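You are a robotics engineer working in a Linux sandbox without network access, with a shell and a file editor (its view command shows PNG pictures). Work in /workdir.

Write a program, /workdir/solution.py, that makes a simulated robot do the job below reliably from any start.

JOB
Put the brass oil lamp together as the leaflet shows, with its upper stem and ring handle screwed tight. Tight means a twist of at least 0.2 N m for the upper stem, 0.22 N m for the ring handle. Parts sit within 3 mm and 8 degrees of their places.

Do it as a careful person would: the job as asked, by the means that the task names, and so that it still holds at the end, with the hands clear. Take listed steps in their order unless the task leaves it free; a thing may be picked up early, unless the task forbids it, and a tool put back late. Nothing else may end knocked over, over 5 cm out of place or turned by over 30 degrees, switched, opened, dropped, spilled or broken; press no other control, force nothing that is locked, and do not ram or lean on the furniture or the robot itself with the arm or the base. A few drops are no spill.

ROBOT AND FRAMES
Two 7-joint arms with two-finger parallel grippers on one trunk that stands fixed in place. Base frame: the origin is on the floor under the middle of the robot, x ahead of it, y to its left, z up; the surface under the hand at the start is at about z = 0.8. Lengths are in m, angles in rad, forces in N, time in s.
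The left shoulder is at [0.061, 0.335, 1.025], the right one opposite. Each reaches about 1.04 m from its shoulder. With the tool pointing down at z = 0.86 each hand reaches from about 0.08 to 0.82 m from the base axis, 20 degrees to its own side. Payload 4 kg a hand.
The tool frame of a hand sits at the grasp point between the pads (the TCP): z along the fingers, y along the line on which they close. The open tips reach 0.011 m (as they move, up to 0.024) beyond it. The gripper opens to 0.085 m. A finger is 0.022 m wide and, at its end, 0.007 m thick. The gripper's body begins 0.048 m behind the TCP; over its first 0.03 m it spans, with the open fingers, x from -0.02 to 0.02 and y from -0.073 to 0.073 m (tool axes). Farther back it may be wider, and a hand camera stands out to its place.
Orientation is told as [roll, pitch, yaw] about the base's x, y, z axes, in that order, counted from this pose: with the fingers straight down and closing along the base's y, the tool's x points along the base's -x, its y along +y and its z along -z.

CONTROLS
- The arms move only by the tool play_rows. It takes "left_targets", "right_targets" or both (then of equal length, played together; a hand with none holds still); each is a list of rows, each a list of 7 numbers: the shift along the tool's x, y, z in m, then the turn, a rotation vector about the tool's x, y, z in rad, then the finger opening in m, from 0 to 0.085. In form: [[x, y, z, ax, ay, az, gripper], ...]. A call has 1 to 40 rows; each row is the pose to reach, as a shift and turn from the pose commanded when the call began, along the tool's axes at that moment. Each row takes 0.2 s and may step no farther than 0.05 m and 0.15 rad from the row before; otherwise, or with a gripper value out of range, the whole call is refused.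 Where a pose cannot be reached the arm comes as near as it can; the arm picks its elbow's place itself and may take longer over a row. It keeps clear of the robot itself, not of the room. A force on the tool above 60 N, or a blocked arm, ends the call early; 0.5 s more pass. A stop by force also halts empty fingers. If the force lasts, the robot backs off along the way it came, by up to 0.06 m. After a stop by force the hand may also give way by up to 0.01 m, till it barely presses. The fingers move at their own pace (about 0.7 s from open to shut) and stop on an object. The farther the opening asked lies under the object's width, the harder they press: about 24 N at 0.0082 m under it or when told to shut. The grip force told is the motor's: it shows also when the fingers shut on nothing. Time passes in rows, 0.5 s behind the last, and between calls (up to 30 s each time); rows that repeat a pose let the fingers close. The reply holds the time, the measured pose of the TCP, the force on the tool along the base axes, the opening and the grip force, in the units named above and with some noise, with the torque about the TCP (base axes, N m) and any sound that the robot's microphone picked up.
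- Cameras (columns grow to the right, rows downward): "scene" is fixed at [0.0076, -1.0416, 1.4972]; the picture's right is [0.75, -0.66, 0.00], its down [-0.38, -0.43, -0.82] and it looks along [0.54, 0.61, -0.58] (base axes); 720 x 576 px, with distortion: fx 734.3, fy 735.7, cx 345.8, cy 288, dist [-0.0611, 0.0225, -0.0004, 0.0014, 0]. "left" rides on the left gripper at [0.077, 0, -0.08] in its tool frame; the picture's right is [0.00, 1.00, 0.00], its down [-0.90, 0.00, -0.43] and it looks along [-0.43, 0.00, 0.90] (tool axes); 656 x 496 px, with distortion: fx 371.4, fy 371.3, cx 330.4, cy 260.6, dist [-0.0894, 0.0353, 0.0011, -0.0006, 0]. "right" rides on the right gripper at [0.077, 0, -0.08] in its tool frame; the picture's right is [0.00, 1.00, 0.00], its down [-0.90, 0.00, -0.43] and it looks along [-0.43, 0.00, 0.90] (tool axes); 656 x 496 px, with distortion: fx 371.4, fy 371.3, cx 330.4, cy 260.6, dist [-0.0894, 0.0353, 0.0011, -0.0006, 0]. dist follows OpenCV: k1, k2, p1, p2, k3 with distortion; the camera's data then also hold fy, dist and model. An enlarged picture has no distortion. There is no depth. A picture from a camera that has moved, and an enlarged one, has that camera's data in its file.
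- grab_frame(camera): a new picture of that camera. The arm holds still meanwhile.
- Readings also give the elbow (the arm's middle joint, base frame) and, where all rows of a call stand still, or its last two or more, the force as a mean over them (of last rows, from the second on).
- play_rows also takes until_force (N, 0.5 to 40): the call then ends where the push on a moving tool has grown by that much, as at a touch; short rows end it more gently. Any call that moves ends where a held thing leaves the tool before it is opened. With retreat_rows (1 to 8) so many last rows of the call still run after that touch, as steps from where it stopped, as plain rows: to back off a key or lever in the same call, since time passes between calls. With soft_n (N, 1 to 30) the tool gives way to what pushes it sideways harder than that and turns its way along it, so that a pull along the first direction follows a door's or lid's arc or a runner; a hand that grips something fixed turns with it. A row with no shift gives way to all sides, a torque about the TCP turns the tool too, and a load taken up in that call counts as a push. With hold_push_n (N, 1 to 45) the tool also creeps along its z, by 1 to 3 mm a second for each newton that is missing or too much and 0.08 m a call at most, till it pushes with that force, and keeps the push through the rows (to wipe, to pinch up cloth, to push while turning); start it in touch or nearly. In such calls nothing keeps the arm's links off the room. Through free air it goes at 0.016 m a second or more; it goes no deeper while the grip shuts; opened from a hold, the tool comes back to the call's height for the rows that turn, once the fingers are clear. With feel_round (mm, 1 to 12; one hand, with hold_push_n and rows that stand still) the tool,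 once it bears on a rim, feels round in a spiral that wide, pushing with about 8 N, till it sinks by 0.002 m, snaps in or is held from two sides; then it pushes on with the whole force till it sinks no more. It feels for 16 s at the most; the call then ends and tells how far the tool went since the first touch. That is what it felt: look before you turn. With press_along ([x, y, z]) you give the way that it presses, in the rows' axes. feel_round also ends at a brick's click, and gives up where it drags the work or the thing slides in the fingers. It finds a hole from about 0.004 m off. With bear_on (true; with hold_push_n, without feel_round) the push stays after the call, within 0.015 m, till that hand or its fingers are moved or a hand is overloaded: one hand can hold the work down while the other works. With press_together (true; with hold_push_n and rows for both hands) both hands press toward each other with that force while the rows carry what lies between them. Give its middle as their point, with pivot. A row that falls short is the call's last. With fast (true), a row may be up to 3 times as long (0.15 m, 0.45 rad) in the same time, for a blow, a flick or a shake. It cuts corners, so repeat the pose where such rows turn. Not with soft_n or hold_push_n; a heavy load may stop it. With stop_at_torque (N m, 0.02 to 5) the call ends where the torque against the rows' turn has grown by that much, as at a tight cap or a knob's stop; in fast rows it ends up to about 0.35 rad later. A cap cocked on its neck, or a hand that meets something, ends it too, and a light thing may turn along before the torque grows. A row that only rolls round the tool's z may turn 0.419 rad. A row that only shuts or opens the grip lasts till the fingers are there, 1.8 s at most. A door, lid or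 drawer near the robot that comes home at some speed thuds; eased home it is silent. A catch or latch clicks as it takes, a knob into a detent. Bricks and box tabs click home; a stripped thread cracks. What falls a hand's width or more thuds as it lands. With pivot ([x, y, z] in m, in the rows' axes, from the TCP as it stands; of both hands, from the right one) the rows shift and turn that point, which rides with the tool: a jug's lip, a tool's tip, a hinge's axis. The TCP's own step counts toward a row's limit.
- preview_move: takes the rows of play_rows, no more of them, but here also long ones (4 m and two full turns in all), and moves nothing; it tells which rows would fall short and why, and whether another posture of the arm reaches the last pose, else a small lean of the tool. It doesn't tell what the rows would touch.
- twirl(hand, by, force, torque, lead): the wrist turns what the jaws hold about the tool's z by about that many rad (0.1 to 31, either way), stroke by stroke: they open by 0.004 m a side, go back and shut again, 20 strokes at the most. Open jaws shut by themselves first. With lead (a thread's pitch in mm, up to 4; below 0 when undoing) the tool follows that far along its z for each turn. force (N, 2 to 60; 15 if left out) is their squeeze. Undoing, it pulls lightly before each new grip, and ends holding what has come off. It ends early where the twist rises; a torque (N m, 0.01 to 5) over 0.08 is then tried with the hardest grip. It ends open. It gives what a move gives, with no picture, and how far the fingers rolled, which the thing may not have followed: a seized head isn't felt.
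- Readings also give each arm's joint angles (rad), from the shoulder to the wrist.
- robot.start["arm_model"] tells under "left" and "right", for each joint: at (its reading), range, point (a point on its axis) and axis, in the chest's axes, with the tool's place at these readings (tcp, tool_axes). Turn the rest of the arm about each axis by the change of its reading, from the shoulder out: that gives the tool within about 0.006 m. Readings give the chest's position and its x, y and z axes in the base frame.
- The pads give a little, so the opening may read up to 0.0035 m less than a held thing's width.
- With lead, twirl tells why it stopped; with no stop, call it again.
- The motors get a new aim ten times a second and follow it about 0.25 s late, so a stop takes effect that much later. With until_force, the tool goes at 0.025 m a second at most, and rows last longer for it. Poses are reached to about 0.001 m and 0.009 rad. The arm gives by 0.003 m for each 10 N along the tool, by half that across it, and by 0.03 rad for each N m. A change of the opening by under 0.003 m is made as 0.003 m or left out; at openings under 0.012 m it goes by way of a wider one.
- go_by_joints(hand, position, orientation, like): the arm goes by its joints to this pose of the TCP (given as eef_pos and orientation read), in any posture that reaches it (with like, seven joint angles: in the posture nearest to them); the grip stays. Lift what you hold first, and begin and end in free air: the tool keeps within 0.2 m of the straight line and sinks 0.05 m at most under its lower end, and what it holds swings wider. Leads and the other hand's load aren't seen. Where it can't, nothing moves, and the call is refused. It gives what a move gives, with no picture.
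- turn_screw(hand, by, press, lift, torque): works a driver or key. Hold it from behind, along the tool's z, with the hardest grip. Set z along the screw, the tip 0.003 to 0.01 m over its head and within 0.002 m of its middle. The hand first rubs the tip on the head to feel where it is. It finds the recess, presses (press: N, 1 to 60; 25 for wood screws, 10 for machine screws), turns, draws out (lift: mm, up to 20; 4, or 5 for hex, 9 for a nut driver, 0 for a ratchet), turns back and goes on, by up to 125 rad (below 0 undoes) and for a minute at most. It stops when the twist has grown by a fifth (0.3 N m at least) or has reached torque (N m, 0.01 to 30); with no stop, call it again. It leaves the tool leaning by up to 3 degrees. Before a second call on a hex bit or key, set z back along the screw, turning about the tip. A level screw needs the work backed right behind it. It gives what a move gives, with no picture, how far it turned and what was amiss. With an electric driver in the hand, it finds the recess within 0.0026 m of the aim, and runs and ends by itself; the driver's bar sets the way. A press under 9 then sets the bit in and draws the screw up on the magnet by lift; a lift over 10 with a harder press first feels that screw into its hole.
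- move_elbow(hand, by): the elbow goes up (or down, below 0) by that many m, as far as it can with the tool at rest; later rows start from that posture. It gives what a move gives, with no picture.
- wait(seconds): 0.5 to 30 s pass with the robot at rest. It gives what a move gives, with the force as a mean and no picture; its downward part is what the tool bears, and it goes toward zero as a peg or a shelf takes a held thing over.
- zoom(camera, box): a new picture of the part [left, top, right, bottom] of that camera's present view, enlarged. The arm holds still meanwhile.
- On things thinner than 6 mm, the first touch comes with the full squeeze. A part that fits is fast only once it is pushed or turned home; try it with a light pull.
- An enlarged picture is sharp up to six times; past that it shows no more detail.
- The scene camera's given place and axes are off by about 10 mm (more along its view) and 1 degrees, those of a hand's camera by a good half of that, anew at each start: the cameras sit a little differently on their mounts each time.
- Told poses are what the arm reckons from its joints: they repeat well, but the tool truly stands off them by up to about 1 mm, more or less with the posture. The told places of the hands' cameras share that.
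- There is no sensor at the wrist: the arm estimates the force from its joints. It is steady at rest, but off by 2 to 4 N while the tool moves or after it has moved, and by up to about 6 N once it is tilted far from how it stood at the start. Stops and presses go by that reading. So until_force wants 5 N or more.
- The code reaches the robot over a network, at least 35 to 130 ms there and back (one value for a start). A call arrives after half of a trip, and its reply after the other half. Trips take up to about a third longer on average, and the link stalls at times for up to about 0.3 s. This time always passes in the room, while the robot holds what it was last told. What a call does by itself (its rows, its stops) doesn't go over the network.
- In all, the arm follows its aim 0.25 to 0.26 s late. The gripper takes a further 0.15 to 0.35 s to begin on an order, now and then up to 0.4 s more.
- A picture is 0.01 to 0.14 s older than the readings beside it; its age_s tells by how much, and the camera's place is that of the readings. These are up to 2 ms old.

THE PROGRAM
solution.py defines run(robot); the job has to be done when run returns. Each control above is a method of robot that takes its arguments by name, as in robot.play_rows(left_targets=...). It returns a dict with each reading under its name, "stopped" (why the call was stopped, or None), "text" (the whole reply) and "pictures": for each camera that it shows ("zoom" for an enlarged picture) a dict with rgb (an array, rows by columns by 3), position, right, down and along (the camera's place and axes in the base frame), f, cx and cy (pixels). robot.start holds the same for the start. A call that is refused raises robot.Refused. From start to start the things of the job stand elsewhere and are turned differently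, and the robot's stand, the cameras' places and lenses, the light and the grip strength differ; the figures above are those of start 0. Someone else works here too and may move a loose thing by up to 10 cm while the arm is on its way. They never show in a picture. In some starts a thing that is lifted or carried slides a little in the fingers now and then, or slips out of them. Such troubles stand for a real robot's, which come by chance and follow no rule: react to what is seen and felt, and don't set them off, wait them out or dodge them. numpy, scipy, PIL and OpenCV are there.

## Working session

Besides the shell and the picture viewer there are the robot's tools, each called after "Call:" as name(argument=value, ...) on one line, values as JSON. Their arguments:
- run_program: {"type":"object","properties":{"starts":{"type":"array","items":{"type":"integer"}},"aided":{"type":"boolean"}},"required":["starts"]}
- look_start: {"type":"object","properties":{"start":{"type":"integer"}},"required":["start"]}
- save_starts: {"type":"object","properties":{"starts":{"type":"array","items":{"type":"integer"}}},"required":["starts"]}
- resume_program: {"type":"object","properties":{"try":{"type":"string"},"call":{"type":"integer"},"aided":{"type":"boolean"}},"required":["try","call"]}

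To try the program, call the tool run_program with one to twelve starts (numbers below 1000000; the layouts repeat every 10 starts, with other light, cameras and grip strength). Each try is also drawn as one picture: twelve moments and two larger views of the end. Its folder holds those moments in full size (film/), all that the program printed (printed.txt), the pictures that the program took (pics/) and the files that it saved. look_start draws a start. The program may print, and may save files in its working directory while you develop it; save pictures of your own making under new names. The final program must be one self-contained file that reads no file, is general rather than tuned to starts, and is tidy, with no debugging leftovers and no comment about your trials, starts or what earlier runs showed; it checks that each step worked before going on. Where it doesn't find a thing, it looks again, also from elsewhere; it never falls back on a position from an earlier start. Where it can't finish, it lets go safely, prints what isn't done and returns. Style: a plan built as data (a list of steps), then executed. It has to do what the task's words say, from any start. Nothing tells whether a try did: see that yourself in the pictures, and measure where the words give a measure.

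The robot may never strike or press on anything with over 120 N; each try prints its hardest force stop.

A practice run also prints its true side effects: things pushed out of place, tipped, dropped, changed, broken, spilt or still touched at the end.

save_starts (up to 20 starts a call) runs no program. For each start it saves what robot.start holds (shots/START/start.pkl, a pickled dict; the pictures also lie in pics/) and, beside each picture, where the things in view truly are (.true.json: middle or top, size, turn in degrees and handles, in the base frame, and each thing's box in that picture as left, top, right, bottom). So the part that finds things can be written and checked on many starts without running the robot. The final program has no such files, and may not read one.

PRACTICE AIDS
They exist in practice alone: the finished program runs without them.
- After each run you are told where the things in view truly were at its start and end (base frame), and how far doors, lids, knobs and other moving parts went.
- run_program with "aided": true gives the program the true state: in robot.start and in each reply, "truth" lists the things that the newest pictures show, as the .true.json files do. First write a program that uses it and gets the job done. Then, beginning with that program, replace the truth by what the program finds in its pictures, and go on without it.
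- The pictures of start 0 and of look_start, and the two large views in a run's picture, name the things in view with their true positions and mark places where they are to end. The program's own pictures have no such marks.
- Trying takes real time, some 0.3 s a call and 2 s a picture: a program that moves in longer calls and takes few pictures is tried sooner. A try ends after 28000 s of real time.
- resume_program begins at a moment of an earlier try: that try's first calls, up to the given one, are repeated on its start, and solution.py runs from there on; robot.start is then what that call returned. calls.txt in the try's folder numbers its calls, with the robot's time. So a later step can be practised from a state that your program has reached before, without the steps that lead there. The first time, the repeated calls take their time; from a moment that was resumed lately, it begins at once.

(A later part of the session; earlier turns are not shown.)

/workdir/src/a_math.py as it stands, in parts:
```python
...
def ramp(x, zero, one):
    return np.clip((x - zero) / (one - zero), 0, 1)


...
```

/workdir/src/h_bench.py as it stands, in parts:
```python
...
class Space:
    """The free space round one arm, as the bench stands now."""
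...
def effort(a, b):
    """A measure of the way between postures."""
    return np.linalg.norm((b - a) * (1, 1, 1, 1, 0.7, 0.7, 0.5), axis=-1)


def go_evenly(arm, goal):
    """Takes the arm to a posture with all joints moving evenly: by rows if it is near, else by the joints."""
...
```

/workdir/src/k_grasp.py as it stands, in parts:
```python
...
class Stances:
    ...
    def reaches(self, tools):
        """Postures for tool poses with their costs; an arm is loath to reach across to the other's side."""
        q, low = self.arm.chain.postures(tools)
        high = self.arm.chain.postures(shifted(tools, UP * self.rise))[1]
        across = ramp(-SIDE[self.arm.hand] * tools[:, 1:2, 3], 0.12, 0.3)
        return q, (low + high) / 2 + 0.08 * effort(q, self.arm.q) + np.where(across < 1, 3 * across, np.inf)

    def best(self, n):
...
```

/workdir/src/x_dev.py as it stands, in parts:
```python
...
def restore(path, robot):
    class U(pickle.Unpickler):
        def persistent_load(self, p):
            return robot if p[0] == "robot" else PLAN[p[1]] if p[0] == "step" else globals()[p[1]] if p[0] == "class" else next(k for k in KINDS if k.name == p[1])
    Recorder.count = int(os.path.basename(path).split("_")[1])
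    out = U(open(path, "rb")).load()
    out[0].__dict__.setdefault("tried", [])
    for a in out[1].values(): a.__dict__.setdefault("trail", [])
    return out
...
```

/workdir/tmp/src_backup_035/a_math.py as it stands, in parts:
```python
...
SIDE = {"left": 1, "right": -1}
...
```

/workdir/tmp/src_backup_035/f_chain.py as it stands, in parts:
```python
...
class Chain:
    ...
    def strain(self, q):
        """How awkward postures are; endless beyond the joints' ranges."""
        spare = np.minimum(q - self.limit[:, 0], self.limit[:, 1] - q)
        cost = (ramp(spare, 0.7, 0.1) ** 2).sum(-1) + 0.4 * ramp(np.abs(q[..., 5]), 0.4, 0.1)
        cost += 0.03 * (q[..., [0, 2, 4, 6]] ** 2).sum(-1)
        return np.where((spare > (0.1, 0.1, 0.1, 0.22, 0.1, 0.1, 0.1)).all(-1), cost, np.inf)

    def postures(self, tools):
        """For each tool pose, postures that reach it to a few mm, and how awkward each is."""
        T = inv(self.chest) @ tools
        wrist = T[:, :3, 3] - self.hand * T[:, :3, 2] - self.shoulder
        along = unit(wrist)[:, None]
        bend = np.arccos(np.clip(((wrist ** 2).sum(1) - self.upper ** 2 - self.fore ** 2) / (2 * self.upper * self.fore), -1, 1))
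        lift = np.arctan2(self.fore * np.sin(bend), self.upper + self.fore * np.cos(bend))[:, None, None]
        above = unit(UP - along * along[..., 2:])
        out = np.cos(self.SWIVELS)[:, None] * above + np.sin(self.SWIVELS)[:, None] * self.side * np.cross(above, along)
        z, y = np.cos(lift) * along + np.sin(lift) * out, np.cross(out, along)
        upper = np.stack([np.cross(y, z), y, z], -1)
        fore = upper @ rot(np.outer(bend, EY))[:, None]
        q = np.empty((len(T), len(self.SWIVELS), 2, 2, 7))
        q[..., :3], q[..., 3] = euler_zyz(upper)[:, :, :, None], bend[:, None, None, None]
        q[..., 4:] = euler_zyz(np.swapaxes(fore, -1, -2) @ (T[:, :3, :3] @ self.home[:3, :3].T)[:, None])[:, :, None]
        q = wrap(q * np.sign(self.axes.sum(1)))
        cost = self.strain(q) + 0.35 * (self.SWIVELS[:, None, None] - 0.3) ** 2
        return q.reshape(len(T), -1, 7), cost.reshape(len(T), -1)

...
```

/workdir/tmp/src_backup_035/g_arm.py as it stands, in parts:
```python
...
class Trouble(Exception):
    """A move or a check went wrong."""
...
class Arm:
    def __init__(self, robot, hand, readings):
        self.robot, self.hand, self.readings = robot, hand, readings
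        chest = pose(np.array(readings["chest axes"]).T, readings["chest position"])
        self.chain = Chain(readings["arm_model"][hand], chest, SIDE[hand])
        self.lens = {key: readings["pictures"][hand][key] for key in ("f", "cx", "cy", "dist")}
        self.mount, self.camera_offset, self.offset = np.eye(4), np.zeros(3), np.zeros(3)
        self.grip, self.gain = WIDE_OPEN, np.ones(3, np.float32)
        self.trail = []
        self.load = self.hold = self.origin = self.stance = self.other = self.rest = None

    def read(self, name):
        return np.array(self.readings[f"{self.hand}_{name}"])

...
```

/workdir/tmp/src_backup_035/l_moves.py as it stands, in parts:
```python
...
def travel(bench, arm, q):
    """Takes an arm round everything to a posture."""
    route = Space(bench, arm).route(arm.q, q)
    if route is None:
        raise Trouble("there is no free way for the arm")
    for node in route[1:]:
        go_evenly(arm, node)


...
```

```bash
cd /workdir && python3 - <<'E'
p='/workdir/src/f_chain.py';s=open(p).read()
s=s.replace('''        cost = self.strain(q) + 0.35 * (self.SWIVELS[:, None, None] - 0.3) ** 2
''','''        crowded = self.crowding(self.shoulder + self.upper * z, (self.shoulder + wrist)[:, None])
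        cost = self.strain(q) + (0.35 * (self.SWIVELS - 0.3) ** 2 + crowded)[..., None, None]
''')
s=s.replace('''    def postures(self, tools):''','''    def crowding(self, elbow, wrist):
        """A cost for an elbow or wrist, in the chest's frame, that comes near the trunk or over to the other arm's side."""
        near = np.maximum(ramp(elbow[..., 1] * self.side, 0.27, 0.15) * ramp(elbow[..., 0], 0.38, 0.28),
                          ramp(wrist[..., 1] * self.side, 0.34, 0.24) * ramp(wrist[..., 0], 0.28, 0.19))
        near = np.maximum(near, ramp(wrist[..., 1] * self.side, -0.03, -0.22))
        return np.where(near < 1, 2 * near ** 2, np.inf)

    def postures(self, tools):''')
open(p,'w').write(s)
p='/workdir/src/k_grasp.py';s=open(p).read()
s=s.replace('''        """Postures for tool poses with their costs; an arm is loath to reach across to the other's side."""
''','''        """Postures for tool poses with their costs; those that the arm has failed to get to cost more."""
''').replace('''        across = ramp(-SIDE[self.arm.hand] * tools[:, 1:2, 3], 0.12, 0.3)
        return q, (low + high) / 2 + 0.08 * effort(q, self.arm.q) + np.where(across < 1, 3 * across, np.inf)
''','''        shunned = sum(2 * ramp(effort(q, other), 1.0, 0.3) for other in self.arm.shunned)
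        across = 3 * ramp(SIDE[self.arm.hand] * tools[:, 1:2, 3], -0.15, -0.35)
        return q, (low + high) / 2 + 0.08 * effort(q, self.arm.q) + across + shunned
''')
open(p,'w').write(s)
p='/workdir/src/g_arm.py';s=open(p).read()
s=s.replace("        self.trail = []\n","        self.trail, self.shunned = [], []\n")
open(p,'w').write(s)
p='/workdir/src/x_dev.py';s=open(p).read()
s=s.replace('a.__dict__.setdefault("trail", [])','a.__dict__.setdefault("trail", []), a.__dict__.setdefault("shunned", [])')
open(p,'w').write(s)
p='/workdir/src/l_moves.py';s=open(p).read()
s=s.replace('''    """Takes an arm round everything to a posture."""
    route = Space(bench, arm).route(arm.q, q)
    if route is None:
        raise Trouble("there is no free way for the arm")
    for node in route[1:]:
        go_evenly(arm, node)
''','''    """Takes an arm round everything to a posture; one that it fails to get to is shunned from then on."""
    route = Space(bench, arm).route(arm.q, q)
    try:
        if route is None:
            raise Trouble("there is no free way for the arm")
        for node in route[1:]:
            go_evenly(arm, node)
    except Trouble as trouble:
        arm.shunned += [] if isinstance(trouble, Slip) else [q]
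        raise
''')
open(p,'w').write(s)
E
export OMP_NUM_THREADS=1 OPENBLAS_NUM_THREADS=1; (for L in 0 2 3 4 5; do python3 -m tmp.one $L s13; done) > tmp/a.txt & (for L in 6 7 8 9 1; do python3 -m tmp.one $L s13; done) >tmp/b.txt; wait; cat tmp/a.txt tmp/b.txt
```

```text
mount the ring handle FAIL there is no way to bring the ring handle to its place 32.967145882000004
   plan ring handle 2 1 None
   plan ring handle 2 4 right 4.65 w22 | tilt 6 az 77 camz -0.11 open 40 c 0.32 | tilt 6 az -154 camz -0.11 open 40 c 3.70
   plan ring handle 1 4 right 4.65 w22 | tilt 6 az 77 camz -0.11 open 40 c 0.32 | tilt 6 az -154 camz -0.11 open 40 c 3.70
   plan ring handle 2 1 None
   plan ring handle 2 4 right 5.15 w22 | tilt 4 az 1 camz -0.07 open 40 c 0.66 | tilt 4 az 151 camz -0.07 open 40 c 3.59
   plan ring handle 1 4 right 5.15 w22 | tilt 4 az 1 camz -0.07 open 40 c 0.66 | tilt 4 az 151 camz -0.07 open 40 c 3.59
   plan ring handle 2 1 None
   plan ring handle 2 4 right 4.96 w22 | tilt 4 az 151 camz -0.07 open 40 c 0.03 | tilt 4 az 151 camz -0.07 open 40 c 3.58
   plan ring handle 1 4 right 4.96 w22 | tilt 4 az 151 camz -0.07 open 40 c 0.03 | tilt 4 az 151 camz -0.07 open 40 c 3.58
   plan ring handle 2 1 None
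   plan ring handle 2 4 right 5.39 w22 | tilt 36 az -12 camz -0.59 open 40 c 0.64 | tilt 36 az -57 camz -0.59 open 40 c 3.83
   plan ring handle 1 4 right 5.39 w22 | tilt 36 az -12 camz -0.59 open 40 c 0.64 | tilt 36 az -57 camz -0.59 open 40 c 3.83
mount the ring handle ok 8.520232828
   plan ring handle 2 1 right 5.14 w22 | tilt 14 az -95 camz 0.24 open 33 c 0.86 | tilt 115 az 75 camz 0.91 open 40 c 1.79
mount the ring handle ok 5.336180261
   plan ring handle 2 1 right 4.36 w22 | tilt 12 az -63 camz 0.20 open 40 c 0.27 | tilt 115 az 75 camz 0.91 open 40 c 1.70
mount the ring handle ok 6.092069083999999
   plan ring handle 2 1 right 3.43 w22 | tilt 66 az -46 camz 0.92 open 40 c 0.33 | tilt 35 az -0 camz -0.57 open 40 c 0.94
mount the ring handle ok 2.68633646
   plan ring handle 2 1 right 0.35 w6 | tilt 30 az 90 camz 0.50 open 24 c 0.23 | tilt 30 az 60 camz 0.50 open 24 c 0.06
mount the ring handle ok 5.994858673
   plan ring handle 2 1 right 3.73 w22 | tilt 67 az -4 camz 0.92 open 40 c 0.57 | tilt 35 az 15 camz -0.57 open 40 c 1.01
mount the ring handle ok 11.007734359
   plan ring handle 2 1 None
   plan ring handle 2 4 right 5.69 w22 | tilt 30 az 65 camz -0.06 open 40 c 0.88 | tilt 14 az -33 camz 0.24 open 40 c 3.98
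   plan ring handle 1 4 right 5.69 w22 | tilt 30 az 65 camz -0.06 open 40 c 0.88 | tilt 14 az -33 camz 0.24 open 40 c 3.98
   plan ring handle 2 1 right 4.93 w22 | tilt 14 az -33 camz 0.24 open 40 c 0.07 | tilt 115 az 75 camz 0.91 open 40 c 1.90
mount the ring handle ok 7.1811078880000005
   plan ring handle 2 1 right 3.79 w22 | tilt 66 az 13 camz 0.92 open 40 c 0.64 | tilt 35 az 30 camz -0.57 open 40 c 1.04
mount the ring handle FAIL there is no way to bring the ring handle to its place 37.777227939999996
   plan ring handle 2 1 None
   plan ring handle 2 4 right 4.48 w22 | tilt 6 az -96 camz -0.11 open 40 c 0.13 | tilt 6 az -94 camz -0.11 open 40 c 3.73
   plan ring handle 1 4 right 4.48 w22 | tilt 6 az -96 camz -0.11 open 40 c 0.13 | tilt 6 az -94 camz -0.11 open 40 c 3.73
   plan ring handle 2 1 None
   plan ring handle 2 4 right 4.76 w22 | tilt 6 az -94 camz 0.11 open 40 c 0.43 | tilt 6 az 26 camz 0.11 open 40 c 3.61
   plan ring handle 1 4 right 4.76 w22 | tilt 6 az -94 camz 0.11 open 40 c 0.43 | tilt 6 az 26 camz 0.11 open 40 c 3.61
   plan ring handle 2 1 None
   plan ring handle 2 4 right 4.91 w22 | tilt 6 az 26 camz 0.11 open 40 c 0.02 | tilt 6 az 26 camz 0.11 open 40 c 3.57
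   plan ring handle 1 4 right 4.91 w22 | tilt 6 az 26 camz 0.11 open 40 c 0.02 | tilt 6 az 26 camz 0.11 open 40 c 3.57
   plan ring handle 2 1 None
   plan ring handle 2 4 right 5.52 w22 | tilt 36 az 18 camz -0.59 open 40 c 0.66 | tilt 36 az -72 camz -0.59 open 40 c 3.79
   plan ring handle 1 4 right 5.52 w22 | tilt 36 az 18 camz -0.59 open 40 c 0.66 | tilt 36 az -72 camz -0.59 open 40 c 3.79
mount the ring handle ok 8.145710435
   plan ring handle 2 1 None
   plan ring handle 2 4 None
   plan ring handle 1 4 right 4.89 w38 | tilt 32 az 36 camz -0.52 open 56 c 0.93 | tilt 71 az -36 camz 0.88 open 56 c 0.64
   plan ring handle 2 1 right 0.47 w6 | tilt 30 az 45 camz 0.50 open 24 c 0.21 | tilt 30 az 45 camz 0.50 open 24 c 0.20
```

```bash
cd /workdir && grep -E "wring" runs/031_start45/log.txt | awk '{printf "%s:%s/%s/%s ", $2,$5,substr($6,1,1),$8}' | fold -w 200; echo; grep -E "wring" runs/031_start40/log.txt | awk '{printf "%s:%s/%s/%s ", $2,$5,substr($6,1,1),$8}' | fold -w 200; echo; grep gripped runs/031_start40/log.txt | head -2; grep -E "wring" runs/024_start34/log.txt | cut -c1-80 | tail -22
```

```text
427:3.14/F/-0.04 432:3.14/F/-0.02 437:3.14/F/-0.03 442:3.14/T/-0.02 445:0.07/F/0.02 450:3.14/F/0.07 455:3.14/F/0.01 460:3.14/F/-0.02 465:3.14/T/-0.01 468:0.07/F/0.01 471:3.14/F/-0.02 476:3.14/T/-0.09 
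479:0.07/F/0.08 484:3.14/T/-0.47 487:0.07/T/-0.03 490:3.14/T/-0.05 493:0.07/T/0.00 496:3.14/T/0.01 499:0.07/T/0.07 502:3.14/T/0.07 505:0.07/T/0.09 508:0.07/T/0.07 511:0.07/T/0.06 514:0.07/T/0.14 517:0
.07/T/0.11 520:0.07/T/0.05 523:0.07/T/0.07 526:0.07/T/0.05 529:0.07/T/0.08 532:0.07/T/0.15 535:3.14/T/0.04 538:0.07/T/0.10 541:0.07/T/0.09 544:0.07/T/0.07 547:0.07/T/0.07 550:0.07/T/0.07 553:0.07/T/0.
09 556:0.07/T/0.02 559:0.07/T/0.00 562:0.07/T/0.04 565:0.07/T/0.07 568:3.14/T/0.09 571:0.07/T/0.03 574:3.14/T/0.03 577:0.07/T/0.04 580:3.14/T/0.03 583:0.07/T/0.02 586:3.14/T/0.04 589:0.07/T/0.01 592:3
.14/T/-0.20 595:0.07/T/-0.22 607:3.14/T/-0.25 610:0.07/T/-0.04 613:3.14/T/0.06 616:0.07/T/0.07 619:3.14/T/0.10 622:0.07/T/0.06 625:3.14/T/0.10 628:0.07/T/0.10 631:0.07/T/0.08 634:0.07/T/0.10 637:0.07/
T/0.09 640:0.07/T/0.09 643:0.07/T/0.11 646:0.07/T/0.08 649:0.07/T/0.08 652:0.07/T/0.07 655:0.07/T/0.10 658:3.14/T/0.08 661:0.07/T/0.07 664:3.14/T/0.10 667:0.07/T/0.09 670:0.07/T/0.07 673:0.07/T/0.08 6
76:0.07/T/0.08 679:0.07/T/0.06 682:0.07/T/0.06 685:0.07/T/0.10 688:0.07/T/0.10 691:0.07/T/0.09 694:0.07/T/0.09 697:3.14/T/0.09 700:0.07/T/0.09 703:0.07/T/0.15 706:0.07/T/0.09 709:0.07/T/0.08 712:0.07/
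T/0.11 715:0.07/T/0.10 718:0.07/T/0.09 721:0.07/T/0.09 724:0.07/T/0.08 727:0.07/T/0.10 730:3.14/T/0.12 733:0.07/T/0.12 736:0.07/T/0.09 739:0.07/T/0.14 742:0.07/T/0.10 745:0.07/T/0.17 748:0.07/T/0.12 7
51:0.07/T/0.10 754:0.07/T/0.10 757:0.07/T/0.11 760:0.07/T/0.10 763:3.14/T/0.12 766:0.07/T/0.11 769:0.07/T/0.09 772:0.07/T/0.08 775:0.07/T/0.11 778:0.07/T/0.12 781:0.07/T/0.13 784:0.07/T/0.11 787:0.07/
T/0.10 790:0.07/T/0.13 793:0.07/T/0.10 796:3.14/T/0.12 799:0.07/T/0.11 802:0.07/T/-0.03 805:0.07/T/-0.24 808:0.07/T/-0.15 811:0.07/T/-0.22 814:0.07/T/-0.11 817:0.07/T/-0.13 820:0.07/T/-0.13 823:0.07/T
/-0.06 826:0.07/T/-0.11 831:3.14/T/-0.08 834:0.07/F/0.32 837:0.50/T/-0.10 840:0.50/T/0.02 843:0.50/T/-0.19 846:0.50/T/-0.16 939:3.14/F/0.06 944:3.14/F/0.04 949:3.14/F/0.08 954:3.14/F/0.02 959:3.14/F/-
0.04 964:3.14/F/0.05 969:3.14/F/0.00 974:3.14/F/0.17 977:0.07/F/0.24 980:0.07/F/0.31 983:0.07/F/0.34 
528:3.14/T/-0.03 531:0.07/F/0.02 536:3.14/F/0.02 541:3.14/F/0.12 546:3.14/T/-0.04 549:0.07/F/0.02 552:3.14/F/0.15 555:0.07/F/0.00 560:3.14/F/-0.04 565:3.14/F/-0.03 570:3.14/F/-0.02 575:3.14/F/-0.02 58
0:3.14/T/-0.24 583:0.07/T/0.04 588:3.14/T/-0.20 591:0.07/T/0.14 594:0.07/T/0.02 597:0.07/T/0.04 600:0.07/T/0.04 603:0.07/T/0.06 606:0.07/T/0.06 609:0.07/F/0.35 612:0.50/T/0.04 615:0.50/F/0.10 618:0.50
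/T/0.03 621:0.50/F/0.12 
# 152 cpu42 gripped 20.00 20.00 35.2
# 168 cpu44 gripped 8.10 7.80 35.1
# 627 cpu14 wring 3.14 False twist 0.07 [ 627.27  -89.42 1082.46] 2.61
# 632 cpu14 wring 3.14 False twist -0.03 [ 627.27  -89.07 1081.81] 2.61
# 637 cpu14 wring 3.14 False twist 0.04 [ 627.22  -89.12 1081.21] 2.59
# 642 cpu14 wring 3.14 False twist 0.06 [ 627.27  -89.17 1079.96] 2.58
# 647 cpu14 wring 3.14 False twist 0.03 [ 627.27  -89.22 1080.26] 2.58
# 652 cpu14 wring 3.14 False twist 0.04 [ 627.22  -89.12 1078.81] 2.58
# 657 cpu14 wring 3.14 False twist -0.01 [ 627.12  -89.12 1077.66] 2.56
# 662 cpu14 wring 3.14 True twist 0.01 [ 627.27  -89.17 1076.81] 2.57
# 665 cpu14 wring 0.07 False twist 0.19 [ 628.17  -89.32 1076.26] 2.50
# 668 cpu14 wring 0.07 False twist 0.21 [ 628.17  -89.37 1076.26] 2.43
# 671 cpu14 wring 0.07 False twist 0.23 [ 628.17  -89.42 1076.26] 2.37
# 674 cpu14 wring 0.07 False twist 0.24 [ 628.12  -89.47 1076.26] 2.30
# 677 cpu14 wring 0.07 False twist 0.27 [ 627.97  -89.47 1076.21] 2.23
# 680 cpu14 wring 0.07 False twist 0.26 [ 628.07  -89.57 1076.16] 2.16
# 683 cpu14 wring 0.07 False twist 0.34 [ 627.47  -89.27 1076.86] 2.09
```

```bash
cd /workdir && wc -l src/* && cat build.sh
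```

```text
    92 src/a_math.py
    78 src/b_shapes.py
   171 src/c_parts.py
    62 src/d_view.py
   148 src/e_fit.py
    97 src/f_chain.py
   145 src/g_arm.py
   202 src/h_bench.py
   209 src/i_survey.py
   232 src/j_find.py
   234 src/k_grasp.py
    75 src/l_moves.py
   145 src/m_look.py
   287 src/n_handle.py
    57 src/o_place.py
   199 src/p_steps.py
    63 src/q_run.py
    90 src/x_dev.py
  2586 total
#!/bin/bash
# usage: build.sh            the final program
#        build.sh dev        the same with logging
#        build.sh exp.py     with logging and another run()
#        build.sh RUN CALL   with logging, going on from the saved state of that call
cd /workdir
if [ -z "$1" ]; then cat src/[a-w]_*.py | grep -v '# dev$' > solution.py
elif [ "$1" = dev ]; then cat src/[a-w]_*.py src/x_dev.py > solution.py
elif [ -n "$2" ]; then f=$(ls /workdir/runs/$1/state_$(printf %04d $2)_*.pkl | tail -1); cat src/[a-w]_*.py src/x_dev.py > solution.py
  printf 'def run(robot):\n    robot = Recorder(robot)\n    bench, arms = restore("%s", robot)\n    %s\n    carry_out(bench, arms)\n' $f "${3:-pass}" >> solution.py
else cat src/[a-w]_*.py src/x_dev.py "$@" > solution.py; fi
python3 -m py_compile solution.py && wc -l solution.py
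```

```bash
cd /workdir && cat src/a_math.py src/b_shapes.py src/c_parts.py
```

```text
"""Puts the brass oil lamp together as its leaflet shows."""
import contextlib
import functools
import itertools
from dataclasses import dataclass, field, replace

import cv2
import numpy as np
from scipy import ndimage, stats
from scipy.spatial import ConvexHull, cKDTree
from scipy.spatial.transform import Rotation, Slerp

cv2.setNumThreads(1)

MM = 0.001
DEG = np.pi / 180
EX, EY, UP = np.eye(3)
HANDS = ("left", "right")
SIDE = {"left": 1, "right": -1}


# ---------------------------------------------------------------- poses

def unit(v):
    v = np.asarray(v, float)
    return v / np.maximum(np.linalg.norm(v, axis=-1, keepdims=True), 1e-12)


def ramp(x, zero, one):
    return np.clip((x - zero) / (one - zero), 0, 1)


def rot(vector):
    return Rotation.from_rotvec(vector).as_matrix()


def rotvec(R):
    return Rotation.from_matrix(R).as_rotvec()


def pose(R=np.eye(3), p=(0.0, 0.0, 0.0)):
    """A 4 x 4 pose, or a stack of them."""
    R, p = np.asarray(R), np.asarray(p)
    T = np.zeros(np.broadcast_shapes(R.shape[:-2], p.shape[:-1]) + (4, 4))
    T[..., :3, :3], T[..., :3, 3], T[..., 3, 3] = R, p, 1
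    return T


def inv(T):
    R = np.swapaxes(T[..., :3, :3], -1, -2)
    return pose(R, -(R @ T[..., :3, 3:])[..., 0])


def apply(T, points):
    return np.asarray(points) @ T[:3, :3].T + T[:3, 3]


def shifted(T, by):
    return pose(T[..., :3, :3], T[..., :3, 3] + by)


def spin(angle):
    """A turn about z."""
    return pose(rot(np.multiply.outer(angle, UP)))


def swing(a, b):
    """The shortest rotation that takes direction a to direction b."""
    axis = np.cross(a, b)
    if np.linalg.norm(axis) < 1e-9:
        axis = np.cross(a, (0.6, 0.8, 0.0))
    return rot(unit(axis) * angle_between(a, b))


def angle_between(a, b):
    return np.arccos(np.clip((unit(a) * unit(b)).sum(-1), -1, 1))


def wrap(angle, period=2 * np.pi):
    return (angle + period / 2) % period - period / 2


def heading(T):
    """How far a roughly upright pose is turned about the vertical."""
    return np.arctan2(T[1, 0] - T[0, 1], T[0, 0] + T[1, 1])


def thin_out(points, cell):
    """One point for each cell of a grid."""
    key = np.floor(points / cell).astype(np.int64) @ np.array([1 << 40, 1 << 20, 1])
    return points[np.unique(key, return_index=True)[1]]


# ---------------------------------------------------------------- shapes

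def lathe(profile, sides=32, T=np.eye(4), flutes=(0, 0.0)):
    """Rings of vertices for a closed (radius, height) profile given in mm, counterclockwise."""
    r, z = np.array(profile, float).T[:, :, None] * MM
    a = np.arange(sides) * 2 * np.pi / sides
    r = r * (1 - flutes[1] * np.abs(np.sin(flutes[0] * a / 2)))
    return apply(T, np.stack([r * np.cos(a), r * np.sin(a), z + 0 * a], -1))


def prism(outline, low, high, T=np.eye(4), pocket=None):
    """Rings of vertices for a counterclockwise outline in mm, drawn up from low to high; pocket is (outline, floor)."""
    middle = np.tile(np.mean(outline, 0), (len(outline), 1))
    top = [(pocket[0], high), pocket, (middle, pocket[1])] if pocket else [(middle, high)]
    rings = [np.c_[ring, np.full(len(ring), z)] for ring, z in ((middle, low), (outline, low), (outline, high), *top)]
    return apply(T, np.array(rings) * MM)


def oblong(half_x, half_y, x=0.0, y=0.0):
    return [(x + a * half_x, y + b * half_y) for a, b in ((1, -1), (1, 1), (-1, 1), (-1, -1))]


def tube(a, b, radius):
    """A round bar between two points given in mm."""
    length = np.linalg.norm(np.subtract(b, a))
    T = pose(swing(UP, np.subtract(b, a)), np.array(a) * MM)
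    return lathe([(0, 0), (radius, 0), (radius, length), (0, length)], 12, T)


class Shape:
    """A solid made of lofts: its faces, points along its edges and points over its surface."""

    def __init__(self, *lofts):
        faces, normals, edges = [], [], []
        for V in lofts:
            ahead, above = np.roll(V, -1, 1), np.roll(V, -1, 0)
            quads = np.stack([V, ahead, np.roll(ahead, -1, 0), above], 2)
            N = np.cross(quads[:, :, 2] - V, above - ahead)
            real = np.linalg.norm(N, axis=-1) > 1e-10
            N = unit(N)
            faces.append(quads[real])
            normals.append(N[real])
            for end, axis in ((ahead, 0), (above, 1)):
                keep = real & np.roll(real, 1, axis) & (np.linalg.norm(end - V, axis=-1) > 1e-6)
                edges.append(np.stack([V, end, N, np.roll(N, 1, axis)], 2)[keep])
        self.faces, self.normals = np.concatenate(faces), np.concatenate(normals)
        self.vertices = thin_out(self.faces.reshape(-1, 3), 0.2 * MM)
        self.low, self.high = self.vertices.min(0), self.vertices.max(0)
        self.middle = (self.low + self.high) / 2
        self.radius = np.linalg.norm(self.vertices - self.middle, axis=1).max()
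        self._sample_edges(np.concatenate(edges))
        self._clouds = {}

    def _sample_edges(self, edges):
        a, b = edges[:, 0], edges[:, 1]
        length = np.linalg.norm(b - a, axis=1)
        count = np.ceil(length / np.clip(self.radius / 20, 1 * MM, 2.5 * MM)).astype(int)
        k = np.repeat(np.arange(len(a)), count)
        along = (np.arange(len(k)) - np.repeat(np.cumsum(count) - count, count) + 0.5) / count[k]
        self.edge_at = a[k] + (b - a)[k] * along[:, None]
        self.edge_along, self.edge_length = unit(b - a)[k], (length / count)[k]
        self.edge_normals = edges[k, 2:]
        self.edge_sharp = angle_between(edges[k, 2], edges[k, 3]) > 50 * DEG

    def cloud(self, cell):
        """Points over the surface, about one cell apart."""
        if cell not in self._clouds:
            sides = np.linalg.norm(self.faces - np.roll(self.faces, -1, 1), axis=2)
            counts = np.ceil(np.maximum(sides[:, :2], sides[:, 2:]) / cell * 1.3).astype(int) + 1
            points = []
            for n, m in np.unique(counts, axis=0):
                u, v = (g.ravel() for g in np.meshgrid(np.linspace(0, 1, n), np.linspace(0, 1, m)))
                mix = np.stack([(1 - u) * (1 - v), u * (1 - v), u * v, (1 - u) * v], 1)
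                points.append((mix @ self.faces[(counts == (n, m)).all(1)]).reshape(-1, 3))
            self._clouds[cell] = thin_out(np.concatenate(points), cell)
        return self._clouds[cell]



# ---------------------------------------------------------------- the lamp's parts, in mm, each standing upright

@dataclass(eq=False)
class Kind:
    """A sort of part.

    grips: (width, heading of the closing line in degrees, lowest and highest place that the pads touch).
    turns: how many turns about its axis look alike, 0 for a round part.
    brass: the heights between which it always shows brass.
    """
    name: str
    shape: Shape
    grips: list
    turns: int = 0
    flips: bool = False
    count: int = 1
    brass: tuple = (0, 200)

    @property
    def height(self):
        return self.shape.high[2]


def font_lofts():
    lofts = [lathe([(4.3, 0), (14.7, 0), (24.4, 6), (27.5, 15.6), (26.5, 24), (25.1, 40), (21.8, 40), (21.8, 6),
                    (7, 6), (7, 34), (4.3, 34)])]
    for quarter in spin(np.arange(4) * np.pi / 2):
        lofts += [apply(quarter, loft) for loft in (
            tube((24, 0, 14.9), (42.5, 0, 13.2), 4.7), tube((42.5, 0, 13.2), (55.5, 0, 21), 4.7),
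            lathe([(0, 21), (5.7, 21), (9, 25.2), (9, 40), (5.2, 40), (5.2, 29), (0, 29)], 20,
                  pose(p=CUP_RADIUS * EX)))]
    return lofts


def bar_lofts():
    lofts = [lathe([(4.3, 0), (10, 0), (10, 14.2), (4.3, 14.2)])]
    for x in (SLOT_RADIUS / MM, -SLOT_RADIUS / MM):
        lofts += [prism(oblong(21.9, 2.8, np.sign(x) * 30.9), 3, 9.2),
                  prism(oblong(5.3, 12.2, x), 0.6, 16, pocket=(oblong(2.35, 8.4, x), 3))]
    return lofts


def ring_lofts():
    around = np.arange(16) * np.pi / 8
    return [lathe([(4.4, 0), (10.9, 0), (10.9, 11.8), (5.9, 18), (0, 18), (0, 10), (4.4, 10)], 24),
            lathe(np.c_[16 + 3.25 * np.cos(around), 3.25 * np.sin(around)], 32, pose(rot(EX * np.pi / 2), UP * 34.9 * MM))]


def shade_lofts():
    half = [(7.6, 12.1), (23.8, 28.3), (26.7, 49.9), (19.9, 65.5)]
    on_edge = pose(np.array([[0.0, 0, 1], [1, 0, 0], [0, 1, 0]]))
    return [prism(half + [(0, 72.5)] + [(-y, z) for y, z in half[::-1]], -0.95, 0.95, on_edge),
            prism(oblong(7.5, 6.05, 0, 6.05), -1.95, 1.95, on_edge)]


CUP_RADIUS, SLOT_RADIUS = 58 * MM, 58 * MM

FOOT = Kind("lamp foot", Shape(lathe(
    [(0, 0), (64.6, 0), (64.8, 3.8), (64.1, 6.2), (52, 13.1), (23, 20), (15.7, 23.7), (16.1, 26.1), (16.3, 27.7),
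     (3.6, 27.7), (3.6, 171), (3, 172), (0, 172)], 48)), [(7.8, 0, 125, 145)])
BALUSTER = Kind("baluster", Shape(lathe(
    [(4.4, 0), (13.8, 0), (14, 3.9), (8.9, 7), (14.4, 14), (14.8, 17.6), (8.9, 31), (12.8, 33.8), (13, 38),
     (4.4, 38)])), [(32.5, 0, 13, 19)])
PAN = Kind("drip pan", Shape(lathe(
    [(4.4, 0), (30, 0), (53.7, 7.6), (54.1, 8.3), (52.8, 8.1), (30, 2), (12.1, 2), (12.1, 15.8), (4.4, 15.8)], 48)),
    [(24.2, 0, 7, 16)])
BEAD = Kind("brass bead", Shape(lathe([(4.4, 0), (9, 0), (13.2, 5), (13.2, 13), (9, 18), (4.4, 18)])),
            [(27, 0, 6, 12)], flips=True)
FONT = Kind("oil font", Shape(*font_lofts()), [(55.4, 45, 15, 24)], turns=4)
WICK = Kind("wick holder", Shape(lathe(
    [(0, 0), (2.7, 0), (4.55, 2), (4.55, 12), (7.75, 12), (7.75, 25.6), (3.3, 28.3), (3.3, 34), (2, 36.5), (0, 36.5)], 24)),
    [(15.8, 0, 13, 25)], count=4, brass=(0, 28))
LID = Kind("font lid", Shape(lathe([(4.4, 0), (25.8, 0), (26, 2.8), (20.2, 7.7), (10, 10), (10, 20), (4.4, 20)])),
           [(20, 0, 12, 20)])
STEM = Kind("upper stem", Shape(lathe(
    [(4, 0), (12.9, 0), (12.9, 16.1), (6.8, 20), (10.5, 27.7), (6.8, 34.2), (11.9, 37), (11.9, 40), (3.75, 40),
     (3.75, 75), (3, 76), (0, 76), (0, 12), (4, 12)], 24)), [(26.2, 0, 7, 16), (7.6, 0, 48, 62)])
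BAR = Kind("shade bar", Shape(*bar_lofts()), [(20, 90, 3, 13)], turns=2)
COLLAR = Kind("fluted collar", Shape(
    lathe([(4.8, 1.6), (9.4, 1.6), (14.4, 4.8), (14.4, 11.2), (13.7, 12), (4.8, 12)], 32, flutes=(8, 0.128)),
    lathe([(4.4, 1), (5.4, 0), (8.9, 0), (8.9, 1.6), (4.4, 1.6)])), [(27, 22.5, 5.5, 11.5), (29, 0, 5.5, 11.5)], turns=8)
RING = Kind("ring handle", Shape(*ring_lofts()), [(22, 90, 3, 11), (22, 0, 2, 10), (6.4, 90, 46, 53)], turns=2)
SHADE = Kind("lamp shade", Shape(*shade_lofts()), [(2, 0, 50, 62)], turns=2, count=2, brass=(13, 74))
KINDS = (FOOT, FONT, PAN, BAR, SHADE, LID, STEM, RING, BALUSTER, BEAD, COLLAR, WICK)


@dataclass(eq=False)
class Thing:
    """One part: its pose, the part that bears it once it is mounted, and whether it has gone astray."""
    kind: Kind
    T: np.ndarray
    host: "Thing" = None
    lost: bool = False

    @property
    def body(self):
        return self.kind.shape, self.T

    @property
    def middle(self):
        return apply(self.T, self.kind.shape.middle)

    @property
    def corners(self):
        return apply(self.T, self.kind.shape.vertices)


# ---------------------------------------------------------------- the gripper, in its tool frame

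CAMERA = pose(rot(rotvec(np.array([[0, -0.9026, -0.4305], [1, 0, 0], [0, -0.4305, 0.9026]]))), (0.077, 0.0, -0.081))
WIDE_OPEN = 0.085


def fingertip(gap):
    """How far beyond the TCP the fingers reach."""
    return np.sqrt(0.05706 ** 2 - (0.0375 - (WIDE_OPEN - gap) / 2) ** 2) - 0.032


def gripper_boxes(gap):
    """Lower and upper corners of boxes that hold the half of the hand at positive y."""
    tip, y = fingertip(gap) / MM, gap / 2 / MM
    boxes = [((-11, y, tip - 38), (11, y + 7.5, tip)),
             ((-8, y, tip - 38), (8, y + 13.5, tip - 12)),
             ((-14, y + 1, tip - 58), (14, y + 32, tip - 36)),
             ((-20, min(y + 1, 7 + y / 3), -48), (20, y + 22, tip - 42)),
             ((-21, -75, -82), (21, 75, -47)),
             ((-54, -30, -122), (0, 30, -78)),
             ((0, -25, -120), (97, 25, -77)),
             ((0, -50, -165), (93, 50, -130)),
             ((-46, -46, -330), (46, 46, -82))]
    return np.moveaxis(np.array(boxes, np.float32), 1, 0) * MM


@functools.cache
def finger_shape(gap_mm, boxes=3):
    """The fingers, or with more of the boxes the whole hand."""
    low, high = gripper_boxes(gap_mm * MM)[:, :boxes] / MM
    return Shape(*[prism(oblong((b[0] - a[0]) / 2 + 1.5, (b[1] - a[1]) / 2 + 0.7, 0, side * (a[1] + b[1]) / 2), a[2], b[2] + 1.5)
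                   for a, b in zip(low, high) for side in (1, -1)])


def fingers_in(view):
    """The fingers that stand in a hand camera's own picture."""
    return [(finger_shape(round(view.gap / MM)), view.tool)]


def hand_room(tools, gap, points, most=30 * MM):
    """For each tool pose, how far the hand stays from the nearest of these points; below zero if it is inside."""
    low, high = gripper_boxes(gap)
    room = np.full(len(tools), most)
    points = points.astype(np.float32)
    for first in range(0, len(tools), 40):
        T = tools[first:first + 40].astype(np.float32)
        local = (points - T[:, None, :3, 3]) @ T[:, :3, :3]
        local[..., 1] = np.abs(local[..., 1])
        k, n = np.nonzero(((local > low.min(0) - most) & (local < high.max(0) + most)).all(-1))
        out = np.maximum(low - local[k, n, None], local[k, n, None] - high)
        distance = np.sqrt((np.maximum(out, 0) ** 2).sum(-1)) + np.minimum(out.max(-1), 0)
        np.minimum.at(room, first + k, distance.min(-1, initial=most))
    return room


@functools.lru_cache(64)
def hand_corners(gap):
    """Corners and edge middles of the hand's boxes."""
    low, high = gripper_boxes(gap)
    mix = np.array(list(itertools.product((0, 1), (0, 1), (0, 0.5, 1))))
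    half = (low[:, None] + (high - low)[:, None] * mix).reshape(-1, 3)
    return np.concatenate([half, half * (1, -1, 1)])
```

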